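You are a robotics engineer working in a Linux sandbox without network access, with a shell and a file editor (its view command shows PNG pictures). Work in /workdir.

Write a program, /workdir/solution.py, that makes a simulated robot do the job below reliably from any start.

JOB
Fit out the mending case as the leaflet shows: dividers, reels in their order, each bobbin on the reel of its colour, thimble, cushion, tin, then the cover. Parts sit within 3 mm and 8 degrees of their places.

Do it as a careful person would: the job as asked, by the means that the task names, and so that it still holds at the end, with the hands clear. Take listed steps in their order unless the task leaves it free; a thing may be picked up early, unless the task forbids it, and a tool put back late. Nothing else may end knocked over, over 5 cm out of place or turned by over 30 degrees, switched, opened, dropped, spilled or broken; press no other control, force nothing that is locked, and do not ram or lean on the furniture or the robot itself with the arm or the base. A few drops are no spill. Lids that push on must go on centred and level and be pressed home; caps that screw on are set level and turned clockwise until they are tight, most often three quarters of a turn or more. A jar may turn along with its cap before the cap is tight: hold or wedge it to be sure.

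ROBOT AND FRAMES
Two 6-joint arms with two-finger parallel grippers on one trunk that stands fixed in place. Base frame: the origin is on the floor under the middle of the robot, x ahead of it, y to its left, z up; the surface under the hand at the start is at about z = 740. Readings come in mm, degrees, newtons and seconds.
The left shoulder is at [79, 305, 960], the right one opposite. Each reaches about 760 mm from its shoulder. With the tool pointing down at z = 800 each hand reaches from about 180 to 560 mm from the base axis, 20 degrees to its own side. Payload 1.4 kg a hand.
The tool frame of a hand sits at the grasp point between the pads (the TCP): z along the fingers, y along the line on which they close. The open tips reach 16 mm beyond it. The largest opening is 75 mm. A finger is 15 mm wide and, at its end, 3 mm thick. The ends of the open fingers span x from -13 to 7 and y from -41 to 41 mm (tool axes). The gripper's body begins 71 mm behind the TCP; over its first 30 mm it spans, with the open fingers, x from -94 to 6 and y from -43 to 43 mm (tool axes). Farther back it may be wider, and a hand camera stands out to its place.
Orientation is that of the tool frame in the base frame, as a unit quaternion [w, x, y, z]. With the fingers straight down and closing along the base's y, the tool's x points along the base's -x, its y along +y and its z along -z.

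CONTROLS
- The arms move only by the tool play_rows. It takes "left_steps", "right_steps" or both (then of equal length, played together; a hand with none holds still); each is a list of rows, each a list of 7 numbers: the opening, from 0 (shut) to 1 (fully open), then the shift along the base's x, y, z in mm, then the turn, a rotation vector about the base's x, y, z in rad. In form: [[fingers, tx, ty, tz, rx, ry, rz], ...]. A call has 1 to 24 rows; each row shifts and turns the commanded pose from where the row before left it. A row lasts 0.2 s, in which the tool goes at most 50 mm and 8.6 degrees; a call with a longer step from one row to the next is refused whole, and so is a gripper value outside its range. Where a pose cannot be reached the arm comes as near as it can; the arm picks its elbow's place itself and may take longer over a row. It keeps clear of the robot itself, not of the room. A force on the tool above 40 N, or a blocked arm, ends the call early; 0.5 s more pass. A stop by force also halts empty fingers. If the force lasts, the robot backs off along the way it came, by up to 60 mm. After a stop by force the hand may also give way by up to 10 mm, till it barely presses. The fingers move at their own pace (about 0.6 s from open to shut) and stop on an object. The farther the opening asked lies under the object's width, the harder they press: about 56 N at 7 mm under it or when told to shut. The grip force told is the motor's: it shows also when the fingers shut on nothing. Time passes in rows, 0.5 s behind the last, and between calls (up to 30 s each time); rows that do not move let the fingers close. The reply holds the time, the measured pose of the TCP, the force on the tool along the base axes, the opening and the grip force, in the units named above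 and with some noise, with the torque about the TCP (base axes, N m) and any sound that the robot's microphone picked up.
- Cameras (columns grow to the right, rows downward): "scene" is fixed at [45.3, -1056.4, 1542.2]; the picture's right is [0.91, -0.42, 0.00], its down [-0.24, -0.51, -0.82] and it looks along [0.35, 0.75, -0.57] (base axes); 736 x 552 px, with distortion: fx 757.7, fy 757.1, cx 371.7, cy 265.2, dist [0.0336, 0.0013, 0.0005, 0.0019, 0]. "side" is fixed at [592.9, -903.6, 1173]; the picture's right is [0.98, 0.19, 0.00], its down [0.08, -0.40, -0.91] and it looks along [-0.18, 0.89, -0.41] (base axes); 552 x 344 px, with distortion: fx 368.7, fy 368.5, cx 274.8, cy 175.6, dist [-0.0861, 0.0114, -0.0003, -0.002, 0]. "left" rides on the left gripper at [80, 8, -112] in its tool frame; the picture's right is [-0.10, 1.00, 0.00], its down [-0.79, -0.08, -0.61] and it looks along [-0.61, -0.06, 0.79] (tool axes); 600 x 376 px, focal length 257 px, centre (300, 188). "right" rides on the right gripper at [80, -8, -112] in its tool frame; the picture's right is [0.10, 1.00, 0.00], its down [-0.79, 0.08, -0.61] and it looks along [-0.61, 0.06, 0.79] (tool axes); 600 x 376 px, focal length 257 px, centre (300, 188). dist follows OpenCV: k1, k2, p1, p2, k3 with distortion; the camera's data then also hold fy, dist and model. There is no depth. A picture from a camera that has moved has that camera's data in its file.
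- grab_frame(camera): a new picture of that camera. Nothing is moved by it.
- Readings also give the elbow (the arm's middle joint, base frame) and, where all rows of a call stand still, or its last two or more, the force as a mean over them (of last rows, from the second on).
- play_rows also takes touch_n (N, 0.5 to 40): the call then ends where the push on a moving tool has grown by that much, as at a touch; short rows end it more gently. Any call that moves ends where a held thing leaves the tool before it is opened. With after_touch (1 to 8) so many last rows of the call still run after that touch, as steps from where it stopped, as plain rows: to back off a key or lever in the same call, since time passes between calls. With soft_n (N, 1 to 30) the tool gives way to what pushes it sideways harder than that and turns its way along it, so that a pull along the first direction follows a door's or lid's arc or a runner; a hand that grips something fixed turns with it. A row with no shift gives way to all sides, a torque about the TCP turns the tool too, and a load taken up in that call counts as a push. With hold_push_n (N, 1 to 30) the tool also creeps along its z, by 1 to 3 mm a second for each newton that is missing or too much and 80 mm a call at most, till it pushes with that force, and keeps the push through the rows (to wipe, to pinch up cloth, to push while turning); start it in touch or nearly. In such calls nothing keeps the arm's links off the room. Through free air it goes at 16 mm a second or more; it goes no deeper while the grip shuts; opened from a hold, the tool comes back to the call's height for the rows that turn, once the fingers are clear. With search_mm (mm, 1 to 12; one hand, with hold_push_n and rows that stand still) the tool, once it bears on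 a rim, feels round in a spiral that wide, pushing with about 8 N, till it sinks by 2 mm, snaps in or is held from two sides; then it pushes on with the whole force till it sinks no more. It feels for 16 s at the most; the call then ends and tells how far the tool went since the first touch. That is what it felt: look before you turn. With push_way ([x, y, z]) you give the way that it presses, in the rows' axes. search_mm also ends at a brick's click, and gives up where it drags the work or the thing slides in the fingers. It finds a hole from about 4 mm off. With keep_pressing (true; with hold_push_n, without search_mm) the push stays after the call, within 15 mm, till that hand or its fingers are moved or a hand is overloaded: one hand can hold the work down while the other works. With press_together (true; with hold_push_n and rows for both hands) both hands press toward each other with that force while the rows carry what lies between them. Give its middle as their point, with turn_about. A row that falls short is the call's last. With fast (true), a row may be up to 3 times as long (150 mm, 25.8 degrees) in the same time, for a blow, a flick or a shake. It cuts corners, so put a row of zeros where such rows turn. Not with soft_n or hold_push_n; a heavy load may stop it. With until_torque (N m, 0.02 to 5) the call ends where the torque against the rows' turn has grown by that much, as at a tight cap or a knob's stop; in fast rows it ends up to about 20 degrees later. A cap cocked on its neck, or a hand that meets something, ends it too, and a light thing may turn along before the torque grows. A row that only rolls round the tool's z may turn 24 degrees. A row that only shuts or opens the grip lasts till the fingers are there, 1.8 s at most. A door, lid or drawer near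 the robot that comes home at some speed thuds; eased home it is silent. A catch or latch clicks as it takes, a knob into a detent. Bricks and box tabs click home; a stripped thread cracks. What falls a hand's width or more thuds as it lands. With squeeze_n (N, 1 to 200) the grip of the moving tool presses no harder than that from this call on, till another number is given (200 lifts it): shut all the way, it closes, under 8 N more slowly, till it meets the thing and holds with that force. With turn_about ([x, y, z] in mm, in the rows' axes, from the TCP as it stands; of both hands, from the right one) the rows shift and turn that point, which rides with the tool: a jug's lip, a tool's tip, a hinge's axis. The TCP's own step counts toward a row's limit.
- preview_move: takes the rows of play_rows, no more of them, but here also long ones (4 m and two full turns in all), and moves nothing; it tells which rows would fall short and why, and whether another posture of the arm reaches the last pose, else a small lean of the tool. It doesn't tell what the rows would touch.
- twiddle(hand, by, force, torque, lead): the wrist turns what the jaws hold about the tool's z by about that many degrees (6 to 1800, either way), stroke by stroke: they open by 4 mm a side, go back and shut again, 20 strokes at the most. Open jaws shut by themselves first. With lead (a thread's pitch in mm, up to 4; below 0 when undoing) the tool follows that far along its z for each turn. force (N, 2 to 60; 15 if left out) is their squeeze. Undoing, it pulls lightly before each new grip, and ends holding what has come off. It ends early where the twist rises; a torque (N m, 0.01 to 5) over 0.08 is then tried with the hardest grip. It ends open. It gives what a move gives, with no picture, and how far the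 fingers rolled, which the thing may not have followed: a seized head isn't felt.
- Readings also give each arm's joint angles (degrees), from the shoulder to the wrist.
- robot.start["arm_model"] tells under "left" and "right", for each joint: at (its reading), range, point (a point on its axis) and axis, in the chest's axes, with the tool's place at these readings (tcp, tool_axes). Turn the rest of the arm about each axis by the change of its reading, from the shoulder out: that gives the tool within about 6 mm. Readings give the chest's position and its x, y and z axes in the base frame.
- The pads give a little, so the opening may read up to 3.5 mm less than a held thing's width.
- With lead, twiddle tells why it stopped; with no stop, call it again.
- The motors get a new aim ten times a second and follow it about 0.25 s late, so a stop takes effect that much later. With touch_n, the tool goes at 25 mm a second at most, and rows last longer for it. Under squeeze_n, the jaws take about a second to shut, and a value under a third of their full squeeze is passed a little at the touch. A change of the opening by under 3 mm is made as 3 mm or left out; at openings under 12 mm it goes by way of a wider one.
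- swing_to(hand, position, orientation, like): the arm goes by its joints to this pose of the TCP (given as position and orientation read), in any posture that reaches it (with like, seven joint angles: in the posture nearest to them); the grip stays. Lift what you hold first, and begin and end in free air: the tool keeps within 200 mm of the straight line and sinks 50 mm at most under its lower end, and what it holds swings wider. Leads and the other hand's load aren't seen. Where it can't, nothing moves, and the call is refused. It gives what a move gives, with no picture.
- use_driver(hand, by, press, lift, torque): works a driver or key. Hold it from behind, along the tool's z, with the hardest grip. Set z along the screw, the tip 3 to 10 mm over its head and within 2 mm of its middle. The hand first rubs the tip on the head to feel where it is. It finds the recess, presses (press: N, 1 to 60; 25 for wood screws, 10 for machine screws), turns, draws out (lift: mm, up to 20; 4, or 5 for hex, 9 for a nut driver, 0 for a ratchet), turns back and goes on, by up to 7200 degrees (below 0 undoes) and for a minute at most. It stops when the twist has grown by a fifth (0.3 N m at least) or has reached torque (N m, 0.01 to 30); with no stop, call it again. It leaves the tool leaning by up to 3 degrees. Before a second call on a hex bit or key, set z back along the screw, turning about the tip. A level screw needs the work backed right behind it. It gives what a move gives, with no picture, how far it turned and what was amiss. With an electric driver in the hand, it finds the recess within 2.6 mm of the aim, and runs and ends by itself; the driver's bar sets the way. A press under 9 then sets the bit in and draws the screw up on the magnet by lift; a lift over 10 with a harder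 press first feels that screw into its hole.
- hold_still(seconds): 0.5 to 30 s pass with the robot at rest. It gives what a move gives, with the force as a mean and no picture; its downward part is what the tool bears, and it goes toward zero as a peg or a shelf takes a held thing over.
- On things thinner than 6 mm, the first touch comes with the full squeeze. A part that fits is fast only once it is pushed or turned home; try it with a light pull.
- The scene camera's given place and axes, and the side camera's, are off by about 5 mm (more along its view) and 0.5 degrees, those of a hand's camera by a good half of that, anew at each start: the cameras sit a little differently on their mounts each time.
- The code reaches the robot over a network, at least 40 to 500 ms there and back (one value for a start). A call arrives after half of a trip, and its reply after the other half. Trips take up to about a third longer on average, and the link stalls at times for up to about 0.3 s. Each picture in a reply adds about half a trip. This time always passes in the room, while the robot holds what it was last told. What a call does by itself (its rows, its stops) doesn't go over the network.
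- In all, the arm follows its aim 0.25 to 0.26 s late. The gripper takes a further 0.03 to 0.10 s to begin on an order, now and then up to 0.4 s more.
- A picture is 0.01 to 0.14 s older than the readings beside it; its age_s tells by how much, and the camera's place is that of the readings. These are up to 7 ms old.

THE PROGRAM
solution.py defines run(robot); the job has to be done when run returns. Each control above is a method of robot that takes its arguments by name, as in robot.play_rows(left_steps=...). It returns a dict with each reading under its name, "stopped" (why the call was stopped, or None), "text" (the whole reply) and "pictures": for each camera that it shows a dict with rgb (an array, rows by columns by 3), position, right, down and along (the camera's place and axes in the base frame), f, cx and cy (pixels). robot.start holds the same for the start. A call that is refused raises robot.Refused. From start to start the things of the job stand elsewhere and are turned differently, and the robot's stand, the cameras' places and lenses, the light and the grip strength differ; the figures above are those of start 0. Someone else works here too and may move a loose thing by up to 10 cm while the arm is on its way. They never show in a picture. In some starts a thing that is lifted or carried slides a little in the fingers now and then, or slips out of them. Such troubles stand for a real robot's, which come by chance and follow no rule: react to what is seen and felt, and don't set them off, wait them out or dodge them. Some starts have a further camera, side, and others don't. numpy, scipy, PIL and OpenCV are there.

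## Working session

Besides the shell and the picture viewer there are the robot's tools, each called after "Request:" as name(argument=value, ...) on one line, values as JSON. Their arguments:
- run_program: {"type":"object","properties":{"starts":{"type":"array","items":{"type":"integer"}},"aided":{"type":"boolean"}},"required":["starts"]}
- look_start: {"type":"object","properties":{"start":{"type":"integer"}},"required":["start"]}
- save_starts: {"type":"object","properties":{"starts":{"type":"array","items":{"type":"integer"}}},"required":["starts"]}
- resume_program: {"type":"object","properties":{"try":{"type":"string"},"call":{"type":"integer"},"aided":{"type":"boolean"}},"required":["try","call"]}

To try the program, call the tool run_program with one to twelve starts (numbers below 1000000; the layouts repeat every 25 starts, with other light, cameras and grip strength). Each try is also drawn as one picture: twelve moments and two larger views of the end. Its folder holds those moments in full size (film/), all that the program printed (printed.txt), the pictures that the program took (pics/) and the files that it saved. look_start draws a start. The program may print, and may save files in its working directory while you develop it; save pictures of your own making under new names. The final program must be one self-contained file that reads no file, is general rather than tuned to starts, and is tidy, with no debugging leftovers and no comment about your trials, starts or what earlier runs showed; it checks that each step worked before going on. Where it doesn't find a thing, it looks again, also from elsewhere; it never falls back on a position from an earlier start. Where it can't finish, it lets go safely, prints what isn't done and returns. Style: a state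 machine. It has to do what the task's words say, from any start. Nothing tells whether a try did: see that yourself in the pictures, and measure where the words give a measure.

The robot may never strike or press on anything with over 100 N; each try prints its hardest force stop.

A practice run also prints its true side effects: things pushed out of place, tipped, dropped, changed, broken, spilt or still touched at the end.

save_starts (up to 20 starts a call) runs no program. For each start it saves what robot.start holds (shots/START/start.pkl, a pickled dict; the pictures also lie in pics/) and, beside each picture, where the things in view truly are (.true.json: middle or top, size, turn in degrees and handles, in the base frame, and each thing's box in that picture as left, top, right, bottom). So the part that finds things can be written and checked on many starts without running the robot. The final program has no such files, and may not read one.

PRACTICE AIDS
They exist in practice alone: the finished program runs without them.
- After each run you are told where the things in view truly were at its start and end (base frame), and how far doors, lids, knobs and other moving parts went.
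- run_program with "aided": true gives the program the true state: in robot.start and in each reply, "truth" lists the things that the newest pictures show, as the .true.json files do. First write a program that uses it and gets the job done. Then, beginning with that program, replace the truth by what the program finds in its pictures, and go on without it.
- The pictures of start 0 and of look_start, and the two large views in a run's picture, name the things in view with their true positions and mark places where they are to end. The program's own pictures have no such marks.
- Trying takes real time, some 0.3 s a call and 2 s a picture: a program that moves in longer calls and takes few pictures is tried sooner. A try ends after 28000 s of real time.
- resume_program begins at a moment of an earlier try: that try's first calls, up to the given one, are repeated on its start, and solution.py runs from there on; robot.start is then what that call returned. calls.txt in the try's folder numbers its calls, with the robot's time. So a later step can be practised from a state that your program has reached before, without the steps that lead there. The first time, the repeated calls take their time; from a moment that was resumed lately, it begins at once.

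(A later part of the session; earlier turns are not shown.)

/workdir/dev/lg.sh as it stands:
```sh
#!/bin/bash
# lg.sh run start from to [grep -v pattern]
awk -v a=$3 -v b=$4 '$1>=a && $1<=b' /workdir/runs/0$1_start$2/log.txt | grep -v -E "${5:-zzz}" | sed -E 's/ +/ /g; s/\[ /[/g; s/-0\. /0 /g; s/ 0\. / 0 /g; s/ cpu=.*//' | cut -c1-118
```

```bash
cd /workdir/dev; rm -rf old/src_ctx8; cp -r src old/src_ctx8; ./lg.sh 34 45 706 724 "STATE PLAN|RECOVER"; ./lg.sh 34 37 910 926 "STATE PLAN|RECOVER"; echo; ./lg.sh 34 49 128 151 "STATE PLAN|RECOVER|fit case"; echo; ./lg.sh 34 38 715 755 "STATE PLAN|RECOVER|fit case" | grep -v "fit cushion 3 0.[0-4]"; echo; ./lg.sh 34 54 843 885 "STATE PLAN|RECOVER|fit case"; grep "found cover" ../runs/034_start54/log.txt
```

```text
706 fit cover 5 0.87 69 [0.1 -0.1 1. -0.2 0.8 -0.3]
706 fit cover 5 0.05 4 [0. 0 -0.2 0 0 0.3]
706 fit cover 5 0.00 0 [0 0 0. 0 0 0.]
706 STATE SET_DOWN t=798
710 fit cover 5 0.99 78 [0.1 0 0.1 -0.1 0.4 -0.1]
710 fit cover 5 0.00 0 [0 0 0. 0 0 0.1]
710 fit cover 5 0.05 4 [0 -0.1 0.2 0.1 -0.1 -0.1]
717 fit cover 5 0.53 96 [0 0 -0.4 0.2 1.2 -3.4]
717 fit cover 5 0.55 88 [0. 0 0.9 4.7 -6.8 -2.7]
717 PRINT SET_DOWN: the cover is not where it was
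717 STATE SEARCH t=816
912 fit cover 5 0.93 77 [0. 0 0.7 0 0.1 0 ]
912 fit cover 5 0.08 6 [0. 0 0.1 0 0.1 0 ]
912 fit cover 5 0.00 0 [0. 0 -0.1 0 0.1 0 ]
919 fit cover 5 0.49 93 [0 0 -0.3 0.4 -4.6 -2.1]
919 fit cover 5 0.49 92 [0 0 -0.4 0.5 -5.2 -2. ]
919 PRINT SET_DOWN: the cover is not where it was
919 STATE SEARCH t=989
925 found cover [618.4 299.4 739.7] 59.9
925 STATE PICK cover left tilt 25 cost 33 from [618. 299.] yaw -120 to [0. 0.] yaw 0 seat True t=995

129 fit long divider 3 1.00 138 [0 0 -0.1 -0.3 0.6 -1.1]
132 fit long divider 3 0.95 144 [0. -0.1 0.2 -1.7 -0.2 -0.6]
134 hold long divider [0. 0.2 0.1 0.1 0.5 -1. ] F [0.7 0.3 0.6] w 3.2
138 fit long divider 3 0.84 49 [0. -0.1 0.2 0.8 -0.3 -1.6]
138 fit long divider 3 0.84 49 [0. 0 0.1 0.3 -0.7 -0.3]
138 fit long divider 3 0.85 50 [0. 0.1 0.1 1. -0.9 1.2]
138 STATE SEAT t=174
141 fit long divider 3 0.84 49 [0. -0.1 0 0.8 -0.2 -1.4]
141 fit long divider 3 0.85 50 [0. 0 -0.1 0.3 -0.6 0.1]
141 fit long divider 3 0.86 50 [0 0.1 -0.1 1. -0.8 1.6]
144 sight 0.7 [-0.3 -0.2 0.3 -0.2 0 -0.9] F [0.4 -0.9 0.9] w 3.2
150 sight 3.7 [0.4 1. 0.5 -2.9 1.3 9.3] F [-2.7 1. 22. ] w 3.2
150 lower False [0.4 1. 0.5 -2.9 1.3 9.3] F [-2.7 1. 22. ]
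151 PRINT SEAT: the long divider does not go in

717 fit cushion 3 0.84 80 [0 0 0 -0.5 1. 0.3]
720 fit cushion 3 0.90 86 [0 0 0. -0.6 0.5 0.5]
722 hold cushion [0. 0.1 0.1 2. -0.5 -0.1] F [1.1 0.3 0.9] w 40.0
726 fit cushion 3 0.72 61 [0 0 0 0.6 0.1 2. ]
726 STATE SEAT t=770
729 fit cushion 3 0.80 69 [0. 0.3 0 -0.3 0 0.2]
732 sight 0.9 [0. 0 0.1 0.9 -0.1 0.2] F [-1.3 -0.3 0.1] w 40.0
735 sight 0.1 [0. 0.1 0.1 0.1 0 6.7] F [-0.7 -1.5 10.7] w 40.0
735 lower False [0. 0.1 0.1 0.1 0 6.7] F [-0.7 -1.5 10.7]
738 fit cushion 3 0.54 46 [0. -0.3 0 0.4 0.1 0.3]
741 sight 1.2 [0.1 0 0 1. -0.7 0.1] F [-1.1 -2.3 -0.6] w 40.0
744 sight 0.5 [0. 0.1 0 0.1 -0.5 6.3] F [0.1 -1.2 12. ] w 40.0
744 lower False [0. 0.1 0 0.1 -0.5 6.3] F [0.1 -1.2 12. ]
751 sight 1.0 [0. 0 0 0.9 -0.6 0.4] F [-1. -1.3 -0.5] w 40.0
754 sight 2.6 [0 0 0 2.6 -0.3 7.7] F [-2.7 -2.8 14.3] w 40.0
754 lower False [0 0 0 2.6 -0.3 7.7] F [-2.7 -2.8 14.3]
755 PRINT SEAT: the cushion does not go in

845 STATE CHECK t=1233
847 fit tin 3 0.76 84 [0.1 0.4 0 0.3 -0.3 0 ]
847 PRINT in place: tin
847 STATE PICK cover left tilt 70 cost 179 from [797. 415.] yaw -101 to [560. -200.] yaw -165 seat False t=1234
852 fit cover 5 0.24 51 [0 0 -0.2 -2.5 1.4 1.2]
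852 fit cover 5 0.24 51 [0 0 -0.2 -2.5 1.4 1.2]
852 PRINT PICK: the cover is not where it was
852 STATE SEARCH t=1248
858 found cover [795.2 422.8 739. ] 78.8
858 STATE PICK cover left tilt 70 cost 177 from [795. 423.] yaw -101 to [560. -200.] yaw -165 seat False t=1257
862 fit cover 5 0.89 189 [0 0 0.3 -1.2 13.6 -2.4]
865 fit cover 5 0.83 163 [0 0 -0.5 -0.2 3.2 -1.6]
865 PRINT PICK: the left hand does not reach that far
866 STATE PICK cover left tilt 79 cost 315 from [812. 421.] yaw -101 to [660. 300.] yaw -90 seat False t=1270
870 fit cover 5 0.90 159 [0 0.1 -0.8 1.4 -6.9 -0.9]
873 fit cover 5 1.00 148 [0. 0 0 -0.5 -4.7 0.1]
875 hold cover [0. -0.2 0.1 0.1 0.9 0.1] F [3.4 -0.4 1.2] w 23.4
879 fit cover 5 0.62 40 [-0.1 -0.1 0 0.1 -0.1 -0.5]
879 fit cover 5 0.33 22 [0.1 0 0 -0.2 0.4 0.4]
879 fit cover 5 0.26 17 [0 0 -0.1 0 0 -0.2]
879 STATE SET_DOWN t=1288
882 fit cover 5 0.62 40 [0. 0.1 0 -0.1 0.1 -0.1]
882 fit cover 5 0.35 23 [0.2 0 0. -0.1 0.5 0.6]
882 fit cover 5 0.14 9 [0. 0 0 0 0.1 0 ]
103    found cover [796.8 414.6 738.4] 79.4
858    found cover [795.2 422.8 739. ] 78.8
```

```bash
cd /workdir; ls dev dev/src; wc -l dev/src/*; cat dev/cfg.json; cat solution.py | head -30
```

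```text
dev:
Ms4.pkl
Ms4b.pkl
__pycache__
build.py
cal.py
cfg.json
chk.py
cov61.pk
ds.py
ed.py
exp1.py
exp2.py
exp3.py
exp4.py
exp5.py
exp6.py
exp7.py
exp8.py
exp9.py
exps.py
fake.py
fing.py
fit2.py
fitcase.py
harness.py
inhand65.pk
jf.py
jf2.py
kfit.py
kfit2.py
kin.py
kin6.pkl
lay.py
lay2.py
lg.sh
lib.py
main.py
mv.pkl
old
pics.py
pp.py
pq.py
rec.py
rect.py
s2.pkl
s2.py
src
t1.py
t10.py
t11.py
t12.py
t13.py
t2.py
t20.py
t21.py
t22.py
t23.py
t24.py
t25.py
t26.py
t27.py
t28.py
t3.py
t30.out
t30.py
t31.py
t32.py
t4.py
t40.py
t41.py
t42.py
t43.py
t5.py
t50.py
t51.py
t52.py
t53.py
t54.py
t55.py
t56.py
t57.py
t6.py
t60.py
t61.py
t62.py
t63.py
t64.py
t65.py
t66.py
t67.py
t68.py
t69.py
t7.py
t70.py
t71.py
t72.py
t73.py
t74.py
t75.py
t76.py
t77.py
t78.py
t8.py
t9.py
th69.pk
track0.py
view.py

dev/src:
00_head.py
10_geometry.py
20_vision.py
30_models.py
35_hand.py
40_kinematics.py
45_search.py
47_things.py
50_arm.py
60_bench.py
70_job.py
   13 dev/src/00_head.py
  160 dev/src/10_geometry.py
  235 dev/src/20_vision.py
   93 dev/src/30_models.py
   41 dev/src/35_hand.py
  114 dev/src/40_kinematics.py
   83 dev/src/45_search.py
  357 dev/src/47_things.py
  201 dev/src/50_arm.py
  249 dev/src/60_bench.py
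  380 dev/src/70_job.py
 1926 total
{"until":"job.link.readings[\"time\"]>1700 or sum(job.setbacks.values())>9"}
import sys
sys.path.insert(0,'/workdir/dev')
from main import run
```

Request:
run_program(starts=[65,73,79,60,90,98,67,62,55,56,57,58])

```text
start 65: the program ran to its end; ended at 920 s after 795 calls; force stops 0; side effects: none; picture: runs/035_start65/film.png
truly, at the start (base frame, mm): mending case middle [516.0, 144.0, 771.0], turned 23.0 degrees; long divider middle [537.0, 418.0, 758.0], turned -101.0 degrees; short divider middle [420.0, 442.0, 758.0], turned -101.0 degrees; short divider middle [459.0, 434.0, 758.0], turned -101.0 degrees; short divider middle [498.0, 426.0, 758.0], turned -101.0 degrees; red cotton reel middle [505.0, -90.0, 759.0], turned 162.0 degrees; red bobbin middle [577.0, -56.0, 746.0], turned -178.0 degrees; blue cotton reel middle [661.0, -47.0, 759.0], turned 119.0 degrees; blue bobbin middle [596.0, -167.0, 746.0], turned -159.0 degrees; green cotton reel middle [539.0, -411.0, 759.0], turned 102.0 degrees; green bobbin middle [526.0, -247.0, 746.0], turned 2.0 degrees; black cotton reel middle [475.0, -254.0, 759.0], turned 108.0 degrees; black bobbin middle [761.0, -250.0, 746.0], turned -35.0 degrees; thimble middle [466.0, -18.0, 751.0], turned -163.0 degrees; pin cushion middle [403.0, -245.0, 760.0], turned -4.0 degrees; button tin middle [375.0, -351.0, 763.0], turned 110.0 degrees
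truly, at the end (base frame, mm): mending case middle [478.0, 54.0, 771.0], turned 24.0 degrees; long divider middle [478.0, 54.0, 760.0], turned -156.0 degrees; short divider middle [533.0, 78.0, 760.0], turned 114.0 degrees; short divider middle [478.0, 53.0, 760.0], turned 114.0 degrees; short divider middle [423.0, 29.0, 760.0], turned 114.0 degrees; red cotton reel middle [382.0, 47.0, 767.0], turned 154.0 degrees; red bobbin middle [382.0, 46.0, 792.0], turned -154.0 degrees; blue cotton reel middle [437.0, 71.0, 767.0], turned 127.0 degrees; blue bobbin middle [437.0, 71.0, 792.0], turned -135.0 degrees; green cotton reel middle [492.0, 96.0, 767.0], turned 141.0 degrees; green bobbin middle [492.0, 96.0, 792.0], turned 40.0 degrees; black cotton reel middle [546.0, 120.0, 767.0], turned 177.0 degrees; black bobbin middle [547.0, 120.0, 792.0], turned 18.0 degrees; thimble middle [410.0, -13.0, 772.0], turned -154.0 degrees; pin cushion middle [464.0, 12.0, 768.0], turned 34.0 degrees; button tin middle [519.0, 36.0, 771.0], turned 178.0 degrees
130 PULL_CASE: the case is not where it was
553 PICK: the green bobbin is not where it was
795 the case is fitted out

start 73: the program ran to its end; ended at 947 s after 819 calls; force stops 0; side effects: none; picture: runs/035_start73/film.png
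truly, at the start (base frame, mm): mending case middle [501.0, 99.0, 771.0], turned -4.0 degrees; long divider middle [473.0, 397.0, 758.0], turned -93.0 degrees; short divider middle [353.0, 403.0, 758.0], turned -93.0 degrees; short divider middle [393.0, 401.0, 758.0], turned -93.0 degrees; short divider middle [433.0, 399.0, 758.0], turned -93.0 degrees; red cotton reel middle [451.0, -462.0, 759.0], turned 104.0 degrees; red bobbin middle [326.0, -181.0, 746.0], turned -54.0 degrees; blue cotton reel middle [684.0, -125.0, 759.0], turned 14.0 degrees; blue bobbin middle [384.0, -182.0, 746.0], turned -68.0 degrees; green cotton reel middle [486.0, -267.0, 759.0], turned -121.0 degrees; green bobbin middle [711.0, 42.0, 746.0], turned 141.0 degrees; black cotton reel middle [488.0, -62.0, 759.0], turned -95.0 degrees; black bobbin middle [601.0, -211.0, 746.0], turned -160.0 degrees; thimble middle [561.0, -250.0, 751.0], turned -94.0 degrees; pin cushion middle [545.0, -125.0, 760.0], turned -57.0 degrees; button tin middle [318.0, -307.0, 763.0], turned 158.0 degrees
truly, at the end (base frame, mm): mending case middle [428.0, -27.0, 771.0], turned -2.0 degrees; long divider middle [428.0, -27.0, 760.0], turned 178.0 degrees; short divider middle [488.0, -30.0, 760.0], turned 88.0 degrees; short divider middle [427.0, -27.0, 760.0], turned 88.0 degrees; short divider middle [368.0, -25.0, 760.0], turned 88.0 degrees; red cotton reel middle [339.0, 10.0, 767.0], turned 162.0 degrees; red bobbin middle [339.0, 9.0, 792.0], turned -43.0 degrees; blue cotton reel middle [399.0, 7.0, 767.0], turned 26.0 degrees; blue bobbin middle [399.0, 8.0, 792.0], turned -42.0 degrees; green cotton reel middle [459.0, 5.0, 767.0], turned -95.0 degrees; green bobbin middle [459.0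, 5.0, 792.0], turned 124.0 degrees; black cotton reel middle [519.0, 2.0, 767.0], turned -128.0 degrees; black bobbin middle [520.0, 3.0, 792.0], turned -148.0 degrees; thimble middle [337.0, -56.0, 772.0], turned -52.0 degrees; pin cushion middle [397.0, -58.0, 768.0], turned -46.0 degrees; button tin middle [456.0, -61.0, 771.0], turned -175.0 degrees
819 the case is fitted out

start 79: the program ran to its end; ended at 1106 s after 1042 calls; force stops 0; side effects: none; picture: runs/035_start79/film.png
truly, at the start (base frame, mm): mending case middle [665.0, 64.0, 771.0], turned -33.0 degrees; long divider middle [551.0, 340.0, 758.0], turned -98.0 degrees; short divider middle [432.0, 358.0, 758.0], turned -98.0 degrees; short divider middle [472.0, 352.0, 758.0], turned -98.0 degrees; short divider middle [511.0, 346.0, 758.0], turned -98.0 degrees; red cotton reel middle [631.0, -191.0, 759.0], turned -146.0 degrees; red bobbin middle [534.0, -256.0, 746.0], turned -163.0 degrees; blue cotton reel middle [592.0, -301.0, 759.0], turned 93.0 degrees; blue bobbin middle [428.0, -140.0, 746.0], turned 64.0 degrees; green cotton reel middle [453.0, -288.0, 759.0], turned -54.0 degrees; green bobbin middle [699.0, -290.0, 746.0], turned -166.0 degrees; black cotton reel middle [470.0, -38.0, 759.0], turned -165.0 degrees; black bobbin middle [450.0, 102.0, 746.0], turned 116.0 degrees; thimble middle [620.0, -136.0, 751.0], turned -146.0 degrees; pin cushion middle [730.0, -137.0, 760.0], turned -78.0 degrees; button tin middle [507.0, -140.0, 763.0], turned 4.0 degrees
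truly, at the end (base frame, mm): mending case middle [491.0, 41.0, 771.0], turned -77.0 degrees; long divider middle [491.0, 41.0, 760.0], turned 103.0 degrees; short divider middle [505.0, -17.0, 760.0], turned -167.0 degrees; short divider middle [491.0, 42.0, 760.0], turned -167.0 degrees; short divider middle [478.0, 100.0, 760.0], turned -167.0 degrees; red cotton reel middle [503.0, 136.0, 767.0], turned -147.0 degrees; red bobbin middle [502.0, 136.0, 792.0], turned -105.0 degrees; blue cotton reel middle [516.0, 78.0, 767.0], turned 149.0 degrees; blue bobbin middle [516.0, 78.0, 792.0], turned 92.0 degrees; green cotton reel middle [530.0, 20.0, 767.0], turned 19.0 degrees; green bobbin middle [530.0, 19.0, 792.0], turned -122.0 degrees; black cotton reel middle [544.0, -39.0, 767.0], turned -124.0 degrees; black bobbin middle [544.0, -39.0, 792.0], turned 114.0 degrees; thimble middle [439.0, 122.0, 772.0], turned -117.0 degrees; pin cushion middle [452.0, 64.0, 768.0], turned -21.0 degrees; button tin middle [466.0, 5.0, 771.0], turned 64.0 degrees
221 SEAT: the long divider does not go in
431 SEAT: the case is not where it was
470 SEAT: the red reel does not go in
485 PICK: the red reel is not where it was
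943 PICK: the cover is not where it was
1042 the case is fitted out

start 60: the program ran to its end; ended at 841 s after 742 calls; force stops 0; side effects: none; picture: runs/035_start60/film.png
truly, at the start (base frame, mm): mending case middle [606.0, 48.0, 771.0], turned 102.0 degrees; long divider middle [516.0, 424.0, 758.0], turned -86.0 degrees; short divider middle [396.0, 415.0, 758.0], turned -86.0 degrees; short divider middle [436.0, 418.0, 758.0], turned -86.0 degrees; short divider middle [476.0, 421.0, 758.0], turned -86.0 degrees; red cotton reel middle [716.0, -219.0, 759.0], turned -140.0 degrees; red bobbin middle [645.0, -388.0, 746.0], turned -166.0 degrees; blue cotton reel middle [604.0, -230.0, 759.0], turned -7.0 degrees; blue bobbin middle [564.0, -165.0, 746.0], turned 130.0 degrees; green cotton reel middle [525.0, -333.0, 759.0], turned -1.0 degrees; green bobbin middle [582.0, -302.0, 746.0], turned -163.0 degrees; black cotton reel middle [486.0, -133.0, 759.0], turned 48.0 degrees; black bobbin middle [375.0, -387.0, 746.0], turned -59.0 degrees; thimble middle [559.0, -233.0, 751.0], turned -56.0 degrees; pin cushion middle [459.0, 79.0, 760.0], turned 143.0 degrees; button tin middle [394.0, -209.0, 763.0], turned -145.0 degrees
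truly, at the end (base frame, mm): mending case middle [449.0, 43.0, 771.0], turned 102.0 degrees; long divider middle [450.0, 43.0, 760.0], turned 102.0 degrees; short divider middle [437.0, 102.0, 760.0], turned -168.0 degrees; short divider middle [450.0, 43.0, 760.0], turned -168.0 degrees; short divider middle [462.0, -15.0, 760.0], turned -168.0 degrees; red cotton reel middle [436.0, -52.0, 767.0], turned -68.0 degrees; red bobbin middle [437.0, -52.0, 792.0], turned -124.0 degrees; blue cotton reel middle [424.0, 7.0, 767.0], turned 64.0 degrees; blue bobbin middle [424.0, 7.0, 792.0], turned 162.0 degrees; green cotton reel middle [411.0, 66.0, 767.0], turned 71.0 degrees; green bobbin middle [412.0, 66.0, 792.0], turned -121.0 degrees; black cotton reel middle [399.0, 124.0, 767.0], turned 105.0 degrees; black bobbin middle [399.0, 125.0, 792.0], turned 12.0 degrees; thimble middle [501.0, -39.0, 772.0], turned -29.0 degrees; pin cushion middle [489.0, 20.0, 768.0], turned 124.0 degrees; button tin middle [476.0, 80.0, 771.0], turned -88.0 degrees
742 the case is fitted out

start 90: the program ran to its end; ended at 1036 s after 903 calls; force stops 0; side effects: none; picture: runs/035_start90/film.png
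truly, at the start (base frame, mm): mending case middle [516.0, 144.0, 771.0], turned 23.0 degrees; long divider middle [537.0, 418.0, 758.0], turned -101.0 degrees; short divider middle [419.0, 442.0, 758.0], turned -101.0 degrees; short divider middle [459.0, 434.0, 758.0], turned -101.0 degrees; short divider middle [498.0, 426.0, 758.0], turned -101.0 degrees; red cotton reel middle [505.0, -89.0, 759.0], turned 162.0 degrees; red bobbin middle [577.0, -56.0, 746.0], turned -178.0 degrees; blue cotton reel middle [661.0, -47.0, 759.0], turned 119.0 degrees; blue bobbin middle [596.0, -167.0, 746.0], turned -159.0 degrees; green cotton reel middle [539.0, -411.0, 759.0], turned 102.0 degrees; green bobbin middle [526.0, -247.0, 746.0], turned 2.0 degrees; black cotton reel middle [476.0, -254.0, 759.0], turned 108.0 degrees; black bobbin middle [761.0, -249.0, 746.0], turned -35.0 degrees; thimble middle [466.0, -18.0, 751.0], turned -163.0 degrees; pin cushion middle [403.0, -245.0, 760.0], turned -4.0 degrees; button tin middle [375.0, -351.0, 763.0], turned 110.0 degrees
truly, at the end (base frame, mm): mending case middle [491.0, 45.0, 771.0], turned 37.0 degrees; long divider middle [491.0, 45.0, 760.0], turned -142.0 degrees; short divider middle [539.0, 82.0, 760.0], turned 128.0 degrees; short divider middle [491.0, 45.0, 760.0], turned 127.0 degrees; short divider middle [443.0, 8.0, 760.0], turned 127.0 degrees; red cotton reel middle [399.0, 17.0, 767.0], turned 168.0 degrees; red bobbin middle [400.0, 17.0, 792.0], turned -171.0 degrees; blue cotton reel middle [446.0, 53.0, 767.0], turned 140.0 degrees; blue bobbin middle [447.0, 53.0, 792.0], turned -137.0 degrees; green cotton reel middle [494.0, 89.0, 767.0], turned 160.0 degrees; green bobbin middle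 [495.0, 90.0, 792.0], turned 38.0 degrees; black cotton reel middle [542.0, 127.0, 767.0], turned 173.0 degrees; black bobbin middle [542.0, 126.0, 792.0], turned 1.0 degrees; thimble middle [440.0, -36.0, 772.0], turned -157.0 degrees; pin cushion middle [488.0, 1.0, 768.0], turned 16.0 degrees; button tin middle [534.0, 38.0, 771.0], turned 161.0 degrees
585 PICK: the green bobbin is not where it was
765 SEAT: the cushion does not go in
903 the case is fitted out

start 98: the program ran to its end; ended at 1170 s after 861 calls; force stops 0; side effects: none; picture: runs/035_start98/film.png
truly, at the start (base frame, mm): mending case middle [501.0, 99.0, 771.0], turned -4.0 degrees; long divider middle [473.0, 396.0, 758.0], turned -93.0 degrees; short divider middle [353.0, 402.0, 758.0], turned -93.0 degrees; short divider middle [393.0, 400.0, 758.0], turned -93.0 degrees; short divider middle [433.0, 398.0, 758.0], turned -93.0 degrees; red cotton reel middle [451.0, -462.0, 759.0], turned 104.0 degrees; red bobbin middle [326.0, -181.0, 746.0], turned -54.0 degrees; blue cotton reel middle [684.0, -126.0, 759.0], turned 14.0 degrees; blue bobbin middle [384.0, -183.0, 746.0], turned -68.0 degrees; green cotton reel middle [486.0, -268.0, 759.0], turned -121.0 degrees; green bobbin middle [711.0, 42.0, 746.0], turned 141.0 degrees; black cotton reel middle [488.0, -63.0, 759.0], turned -95.0 degrees; black bobbin middle [600.0, -212.0, 746.0], turned -160.0 degrees; thimble middle [561.0, -250.0, 751.0], turned -94.0 degrees; pin cushion middle [545.0, -125.0, 760.0], turned -57.0 degrees; button tin middle [318.0, -307.0, 763.0], turned 158.0 degrees
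truly, at the end (base frame, mm): mending case middle [426.0, -27.0, 771.0], turned -3.0 degrees; long divider middle [426.0, -27.0, 760.0], turned 177.0 degrees; short divider middle [486.0, -31.0, 760.0], turned 87.0 degrees; short divider middle [426.0, -27.0, 760.0], turned 87.0 degrees; short divider middle [366.0, -25.0, 760.0], turned 87.0 degrees; red cotton reel middle [338.0, 10.0, 767.0], turned 160.0 degrees; red bobbin middle [337.0, 10.0, 792.0], turned -44.0 degrees; blue cotton reel middle [398.0, 7.0, 767.0], turned 26.0 degrees; blue bobbin middle [398.0, 7.0, 792.0], turned -43.0 degrees; green cotton reel middle [458.0, 4.0, 767.0], turned -95.0 degrees; green bobbin middle [458.0, 4.0, 792.0], turned 134.0 degrees; black cotton reel middle [518.0, 1.0, 767.0], turned -129.0 degrees; black bobbin middle [518.0, 1.0, 792.0], turned -148.0 degrees; thimble middle [335.0, -55.0, 772.0], turned -53.0 degrees; pin cushion middle [395.0, -59.0, 768.0], turned -47.0 degrees; button tin middle [455.0, -61.0, 771.0], turned -176.0 degrees
600 PLAN: no way was found to move the green bobbin
630 SET_DOWN: the green bobbin is not where it was
861 the case is fitted out

start 67: the program ran to its end; ended at 892 s after 862 calls; force stops 0; side effects: none; picture: runs/035_start67/film.png
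truly, at the start (base frame, mm): mending case middle [692.0, -33.0, 771.0], turned 82.0 degrees; long divider middle [595.0, 308.0, 758.0], turned -122.0 degrees; short divider middle [494.0, 372.0, 758.0], turned -122.0 degrees; short divider middle [528.0, 350.0, 758.0], turned -122.0 degrees; short divider middle [562.0, 329.0, 758.0], turned -122.0 degrees; red cotton reel middle [549.0, -159.0, 759.0], turned 61.0 degrees; red bobbin middle [488.0, -133.0, 746.0], turned -124.0 degrees; blue cotton reel middle [525.0, -491.0, 759.0], turned -52.0 degrees; blue bobbin middle [669.0, -224.0, 746.0], turned -110.0 degrees; green cotton reel middle [428.0, -191.0, 759.0], turned -108.0 degrees; green bobbin middle [544.0, 34.0, 746.0], turned 78.0 degrees; black cotton reel middle [496.0, -215.0, 759.0], turned -19.0 degrees; black bobbin middle [506.0, -372.0, 746.0], turned -22.0 degrees; thimble middle [590.0, -331.0, 751.0], turned 110.0 degrees; pin cushion middle [674.0, -393.0, 760.0], turned -159.0 degrees; button tin middle [473.0, -78.0, 763.0], turned -155.0 degrees
truly, at the end (base frame, mm): mending case middle [490.0, -14.0, 771.0], turned 88.0 degrees; long divider middle [490.0, -14.0, 760.0], turned 88.0 degrees; short divider middle [492.0, 46.0, 760.0], turned 178.0 degrees; short divider middle [490.0, -14.0, 760.0], turned 178.0 degrees; short divider middle [488.0, -74.0, 760.0], turned 178.0 degrees; red cotton reel middle [454.0, -103.0, 767.0], turned 108.0 degrees; red bobbin middle [454.0, -102.0, 792.0], turned -53.0 degrees; blue cotton reel middle [456.0, -43.0, 767.0], turned 36.0 degrees; blue bobbin middle [456.0, -42.0, 792.0], turned -83.0 degrees; green cotton reel middle [458.0, 17.0, 767.0], turned -67.0 degrees; green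 bobbin middle [458.0, 17.0, 792.0], turned 74.0 degrees; black cotton reel middle [460.0, 77.0, 767.0], turned 24.0 degrees; black bobbin middle [460.0, 78.0, 792.0], turned 34.0 degrees; thimble middle [521.0, -105.0, 772.0], turned 153.0 degrees; pin cushion middle [522.0, -44.0, 768.0], turned -86.0 degrees; button tin middle [524.0, 16.0, 771.0], turned -128.0 degrees
229 PULL_CASE: the case is not where it was
862 the case is fitted out

start 62: the program ran to its end; ended at 1157 s after 870 calls; force stops 0; side effects: none; picture: runs/035_start62/film.png
truly, at the start (base frame, mm): mending case middle [588.0, 84.0, 771.0], turned -81.0 degrees; long divider middle [516.0, 444.0, 758.0], turned -93.0 degrees; short divider middle [396.0, 452.0, 758.0], turned -93.0 degrees; short divider middle [436.0, 449.0, 758.0], turned -93.0 degrees; short divider middle [476.0, 447.0, 758.0], turned -93.0 degrees; red cotton reel middle [387.0, -260.0, 759.0], turned 162.0 degrees; red bobbin middle [565.0, -164.0, 746.0], turned 155.0 degrees; blue cotton reel middle [745.0, 190.0, 759.0], turned -96.0 degrees; blue bobbin middle [453.0, -11.0, 746.0], turned 153.0 degrees; green cotton reel middle [462.0, -283.0, 759.0], turned 102.0 degrees; green bobbin middle [495.0, -182.0, 746.0], turned -101.0 degrees; black cotton reel middle [613.0, -100.0, 759.0], turned 26.0 degrees; black bobbin middle [376.0, 14.0, 746.0], turned 41.0 degrees; thimble middle [426.0, -67.0, 751.0], turned -174.0 degrees; pin cushion middle [464.0, -359.0, 760.0], turned 37.0 degrees; button tin middle [499.0, -96.0, 763.0], turned -9.0 degrees
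truly, at the end (base frame, mm): mending case middle [447.0, 28.0, 771.0], turned -81.0 degrees; long divider middle [447.0, 28.0, 760.0], turned 99.0 degrees; short divider middle [456.0, -30.0, 760.0], turned -171.0 degrees; short divider middle [447.0, 28.0, 760.0], turned -170.0 degrees; short divider middle [437.0, 88.0, 760.0], turned -171.0 degrees; red cotton reel middle [465.0, 123.0, 767.0], turned -129.0 degrees; red bobbin middle [465.0, 123.0, 792.0], turned 179.0 degrees; blue cotton reel middle [474.0, 64.0, 767.0], turned -133.0 degrees; blue bobbin middle [475.0, 63.0, 792.0], turned 164.0 degrees; green cotton reel middle [485.0, 4.0, 767.0], turned 170.0 degrees; green bobbin middle [484.0, 5.0, 792.0], turned -79.0 degrees; black cotton reel middle [494.0, -55.0, 767.0], turned 66.0 degrees; black bobbin middle [494.0, -56.0, 792.0], turned 19.0 degrees; thimble middle [400.0, 112.0, 772.0], turned -119.0 degrees; pin cushion middle [410.0, 53.0, 768.0], turned 120.0 degrees; button tin middle [419.0, -7.0, 771.0], turned 30.0 degrees
870 the case is fitted out

start 55: the program ran to its end; ended at 1240 s after 966 calls; force stops 0; side effects: none; picture: runs/035_start55/film.png
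truly, at the start (base frame, mm): mending case middle [571.0, 158.0, 771.0], turned -177.0 degrees; long divider middle [473.0, 406.0, 758.0], turned -100.0 degrees; short divider middle [355.0, 427.0, 758.0], turned -100.0 degrees; short divider middle [394.0, 420.0, 758.0], turned -100.0 degrees; short divider middle [434.0, 413.0, 758.0], turned -100.0 degrees; red cotton reel middle [560.0, -191.0, 759.0], turned -5.0 degrees; red bobbin middle [641.0, 19.0, 746.0], turned 60.0 degrees; blue cotton reel middle [442.0, 23.0, 759.0], turned -12.0 degrees; blue bobbin middle [392.0, 91.0, 746.0], turned 101.0 degrees; green cotton reel middle [572.0, -305.0, 759.0], turned -54.0 degrees; green bobbin middle [392.0, -334.0, 746.0], turned -149.0 degrees; black cotton reel middle [392.0, 176.0, 759.0], turned 138.0 degrees; black bobbin middle [529.0, -22.0, 746.0], turned -84.0 degrees; thimble middle [347.0, 227.0, 751.0], turned 128.0 degrees; pin cushion middle [573.0, -103.0, 760.0], turned 110.0 degrees; button tin middle [383.0, -270.0, 763.0], turned 65.0 degrees
truly, at the end (base frame, mm): mending case middle [432.0, -87.0, 771.0], turned -95.0 degrees; long divider middle [432.0, -87.0, 760.0], turned 85.0 degrees; short divider middle [427.0, -147.0, 760.0], turned 175.0 degrees; short divider middle [432.0, -87.0, 760.0], turned 175.0 degrees; short divider middle [436.0, -27.0, 760.0], turned 176.0 degrees; red cotton reel middle [471.0, 0.0, 767.0], turned 37.0 degrees; red bobbin middle [472.0, 0.0, 792.0], turned 55.0 degrees; blue cotton reel middle [467.0, -60.0, 767.0], turned 1.0 degrees; blue bobbin middle [466.0, -60.0, 792.0], turned 81.0 degrees; green cotton reel middle [463.0, -119.0, 767.0], turned 3.0 degrees; green bobbin middle [462.0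, -119.0, 792.0], turned -122.0 degrees; black cotton reel middle [458.0, -179.0, 767.0], turned 121.0 degrees; black bobbin middle [458.0, -179.0, 792.0], turned -103.0 degrees; thimble middle [407.0, 6.0, 772.0], turned 110.0 degrees; pin cushion middle [402.0, -53.0, 768.0], turned -178.0 degrees; button tin middle [397.0, -114.0, 771.0], turned 121.0 degrees
242 PULL_CASE: the case is not where it was
966 the case is fitted out

start 56: the program ran to its end; ended at 861 s after 734 calls; force stops 0; side effects: none; picture: runs/035_start56/film.png
truly, at the start (base frame, mm): mending case middle [534.0, 111.0, 771.0], turned 4.0 degrees; long divider middle [533.0, 323.0, 758.0], turned -110.0 degrees; short divider middle [420.0, 363.0, 758.0], turned -110.0 degrees; short divider middle [458.0, 350.0, 758.0], turned -110.0 degrees; short divider middle [496.0, 336.0, 758.0], turned -110.0 degrees; red cotton reel middle [421.0, -134.0, 759.0], turned -155.0 degrees; red bobbin middle [566.0, -323.0, 746.0], turned -10.0 degrees; blue cotton reel middle [343.0, -92.0, 759.0], turned 60.0 degrees; blue bobbin middle [286.0, -41.0, 746.0], turned -71.0 degrees; green cotton reel middle [617.0, -297.0, 759.0], turned -134.0 degrees; green bobbin middle [475.0, -52.0, 746.0], turned 177.0 degrees; black cotton reel middle [422.0, -71.0, 759.0], turned -88.0 degrees; black bobbin middle [532.0, -201.0, 746.0], turned -96.0 degrees; thimble middle [322.0, 183.0, 751.0], turned -82.0 degrees; pin cushion middle [625.0, -201.0, 760.0], turned -8.0 degrees; button tin middle [355.0, 134.0, 763.0], turned 27.0 degrees
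truly, at the end (base frame, mm): mending case middle [457.0, 58.0, 771.0], turned 3.0 degrees; long divider middle [457.0, 58.0, 760.0], turned -176.0 degrees; short divider middle [517.0, 62.0, 760.0], turned 94.0 degrees; short divider middle [457.0, 58.0, 760.0], turned 94.0 degrees; short divider middle [397.0, 54.0, 760.0], turned 94.0 degrees; red cotton reel middle [366.0, 86.0, 767.0], turned -148.0 degrees; red bobbin middle [366.0, 86.0, 792.0], turned 40.0 degrees; blue cotton reel middle [425.0, 89.0, 767.0], turned 95.0 degrees; blue bobbin middle [426.0, 90.0, 792.0], turned -36.0 degrees; green cotton reel middle [486.0, 93.0, 767.0], turned -84.0 degrees; green bobbin middle [486.0, 92.0, 792.0], turned -163.0 degrees; black cotton reel middle [545.0, 96.0, 767.0], turned -68.0 degrees; black bobbin middle [546.0, 96.0, 792.0], turned -61.0 degrees; thimble middle [370.0, 19.0, 772.0], turned -153.0 degrees; pin cushion middle [430.0, 24.0, 768.0], turned -19.0 degrees; button tin middle [490.0, 27.0, 771.0], turned 33.0 degrees
734 the case is fitted out

start 57: the program ran to its end; ended at 862 s after 730 calls; force stops 0; side effects: none; picture: runs/035_start57/film.png
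truly, at the start (base frame, mm): mending case middle [478.0, 118.0, 771.0], turned -17.0 degrees; long divider middle [395.0, 390.0, 758.0], turned -94.0 degrees; short divider middle [276.0, 398.0, 758.0], turned -94.0 degrees; short divider middle [316.0, 395.0, 758.0], turned -94.0 degrees; short divider middle [356.0, 393.0, 758.0], turned -94.0 degrees; red cotton reel middle [383.0, -280.0, 759.0], turned -137.0 degrees; red bobbin middle [596.0, -223.0, 746.0], turned 158.0 degrees; blue cotton reel middle [355.0, -141.0, 759.0], turned 121.0 degrees; blue bobbin middle [278.0, -19.0, 746.0], turned -128.0 degrees; green cotton reel middle [484.0, -234.0, 759.0], turned -26.0 degrees; green bobbin middle [388.0, -28.0, 746.0], turned 83.0 degrees; black cotton reel middle [495.0, -28.0, 759.0], turned 96.0 degrees; black bobbin middle [572.0, -132.0, 746.0], turned 46.0 degrees; thimble middle [536.0, -266.0, 751.0], turned -28.0 degrees; pin cushion middle [496.0, -131.0, 760.0], turned -44.0 degrees; button tin middle [409.0, -340.0, 763.0], turned -109.0 degrees
truly, at the end (base frame, mm): mending case middle [391.0, 43.0, 771.0], turned -32.0 degrees; long divider middle [391.0, 43.0, 760.0], turned 148.0 degrees; short divider middle [442.0, 11.0, 760.0], turned 58.0 degrees; short divider middle [391.0, 43.0, 760.0], turned 59.0 degrees; short divider middle [340.0, 74.0, 760.0], turned 59.0 degrees; red cotton reel middle [331.0, 118.0, 767.0], turned -154.0 degrees; red bobbin middle [331.0, 118.0, 792.0], turned -108.0 degrees; blue cotton reel middle [383.0, 86.0, 767.0], turned 151.0 degrees; blue bobbin middle [383.0, 86.0, 792.0], turned -99.0 degrees; green cotton reel middle [434.0, 55.0, 767.0], turned -43.0 degrees; green bobbin middle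 [434.0, 56.0, 792.0], turned 65.0 degrees; black cotton reel middle [485.0, 23.0, 767.0], turned 79.0 degrees; black bobbin middle [485.0, 24.0, 792.0], turned 75.0 degrees; thimble middle [298.0, 62.0, 772.0], turned 31.0 degrees; pin cushion middle [349.0, 30.0, 768.0], turned -60.0 degrees; button tin middle [399.0, -1.0, 771.0], turned -110.0 degrees
464 PICK: the red bobbin is not where it was
730 the case is fitted out

start 58: the program ran to its end; ended at 1477 s after 1102 calls; force stops 0; side effects: none; picture: runs/035_start58/film.png
truly, at the start (base frame, mm): mending case middle [618.0, 136.0, 771.0], turned 4.0 degrees; long divider middle [506.0, 367.0, 758.0], turned -95.0 degrees; short divider middle [386.0, 378.0, 758.0], turned -95.0 degrees; short divider middle [426.0, 374.0, 758.0], turned -95.0 degrees; short divider middle [466.0, 371.0, 758.0], turned -95.0 degrees; red cotton reel middle [442.0, -112.0, 759.0], turned -23.0 degrees; red bobbin middle [390.0, -263.0, 746.0], turned 155.0 degrees; blue cotton reel middle [408.0, -214.0, 759.0], turned -164.0 degrees; blue bobbin middle [469.0, -309.0, 746.0], turned 57.0 degrees; green cotton reel middle [462.0, -167.0, 759.0], turned -84.0 degrees; green bobbin middle [376.0, 5.0, 746.0], turned 78.0 degrees; black cotton reel middle [545.0, -41.0, 759.0], turned -32.0 degrees; black bobbin middle [658.0, -26.0, 746.0], turned -138.0 degrees; thimble middle [345.0, 166.0, 751.0], turned -174.0 degrees; pin cushion middle [738.0, -173.0, 760.0], turned -85.0 degrees; button tin middle [465.0, 9.0, 763.0], turned -165.0 degrees
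truly, at the end (base frame, mm): mending case middle [618.0, 136.0, 771.0], turned 4.0 degrees; long divider middle [506.0, 367.0, 758.0], turned -95.0 degrees; short divider middle [386.0, 378.0, 758.0], turned -95.0 degrees; short divider middle [426.0, 374.0, 758.0], turned -95.0 degrees; short divider middle [466.0, 371.0, 758.0], turned -95.0 degrees; red cotton reel middle [442.0, -112.0, 759.0], turned -23.0 degrees; red bobbin middle [390.0, -263.0, 746.0], turned 155.0 degrees; blue cotton reel middle [408.0, -214.0, 759.0], turned -164.0 degrees; blue bobbin middle [469.0, -309.0, 746.0], turned 57.0 degrees; green cotton reel middle [462.0, -167.0, 759.0], turned -84.0 degrees; green bobbin middle [423.0, -51.0, 746.0], turned 83.0 degrees; black cotton reel middle [382.0, -91.0, 759.0], turned -31.0 degrees; black bobbin middle [658.0, -26.0, 746.0], turned -138.0 degrees; thimble middle [345.0, 166.0, 751.0], turned -174.0 degrees; pin cushion middle [738.0, -173.0, 760.0], turned -85.0 degrees; button tin middle [465.0, 9.0, 763.0], turned -165.0 degrees
1101 PLAN: there is no headway with the long divider
1102 PLAN: there is no headway with the long divider
1102 PLAN: there is no headway with the long divider
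1102 PLAN: there is no headway with the long divider
1102 PLAN: there is no headway with the long divider
1102 PLAN: there is no headway with the long divider
1102 PLAN: there is no headway with the long divider
1102 PLAN: there is no headway with the long divider
1102 PLAN: there is no headway with the long divider
1102 PLAN: there is no headway with the long divider
```

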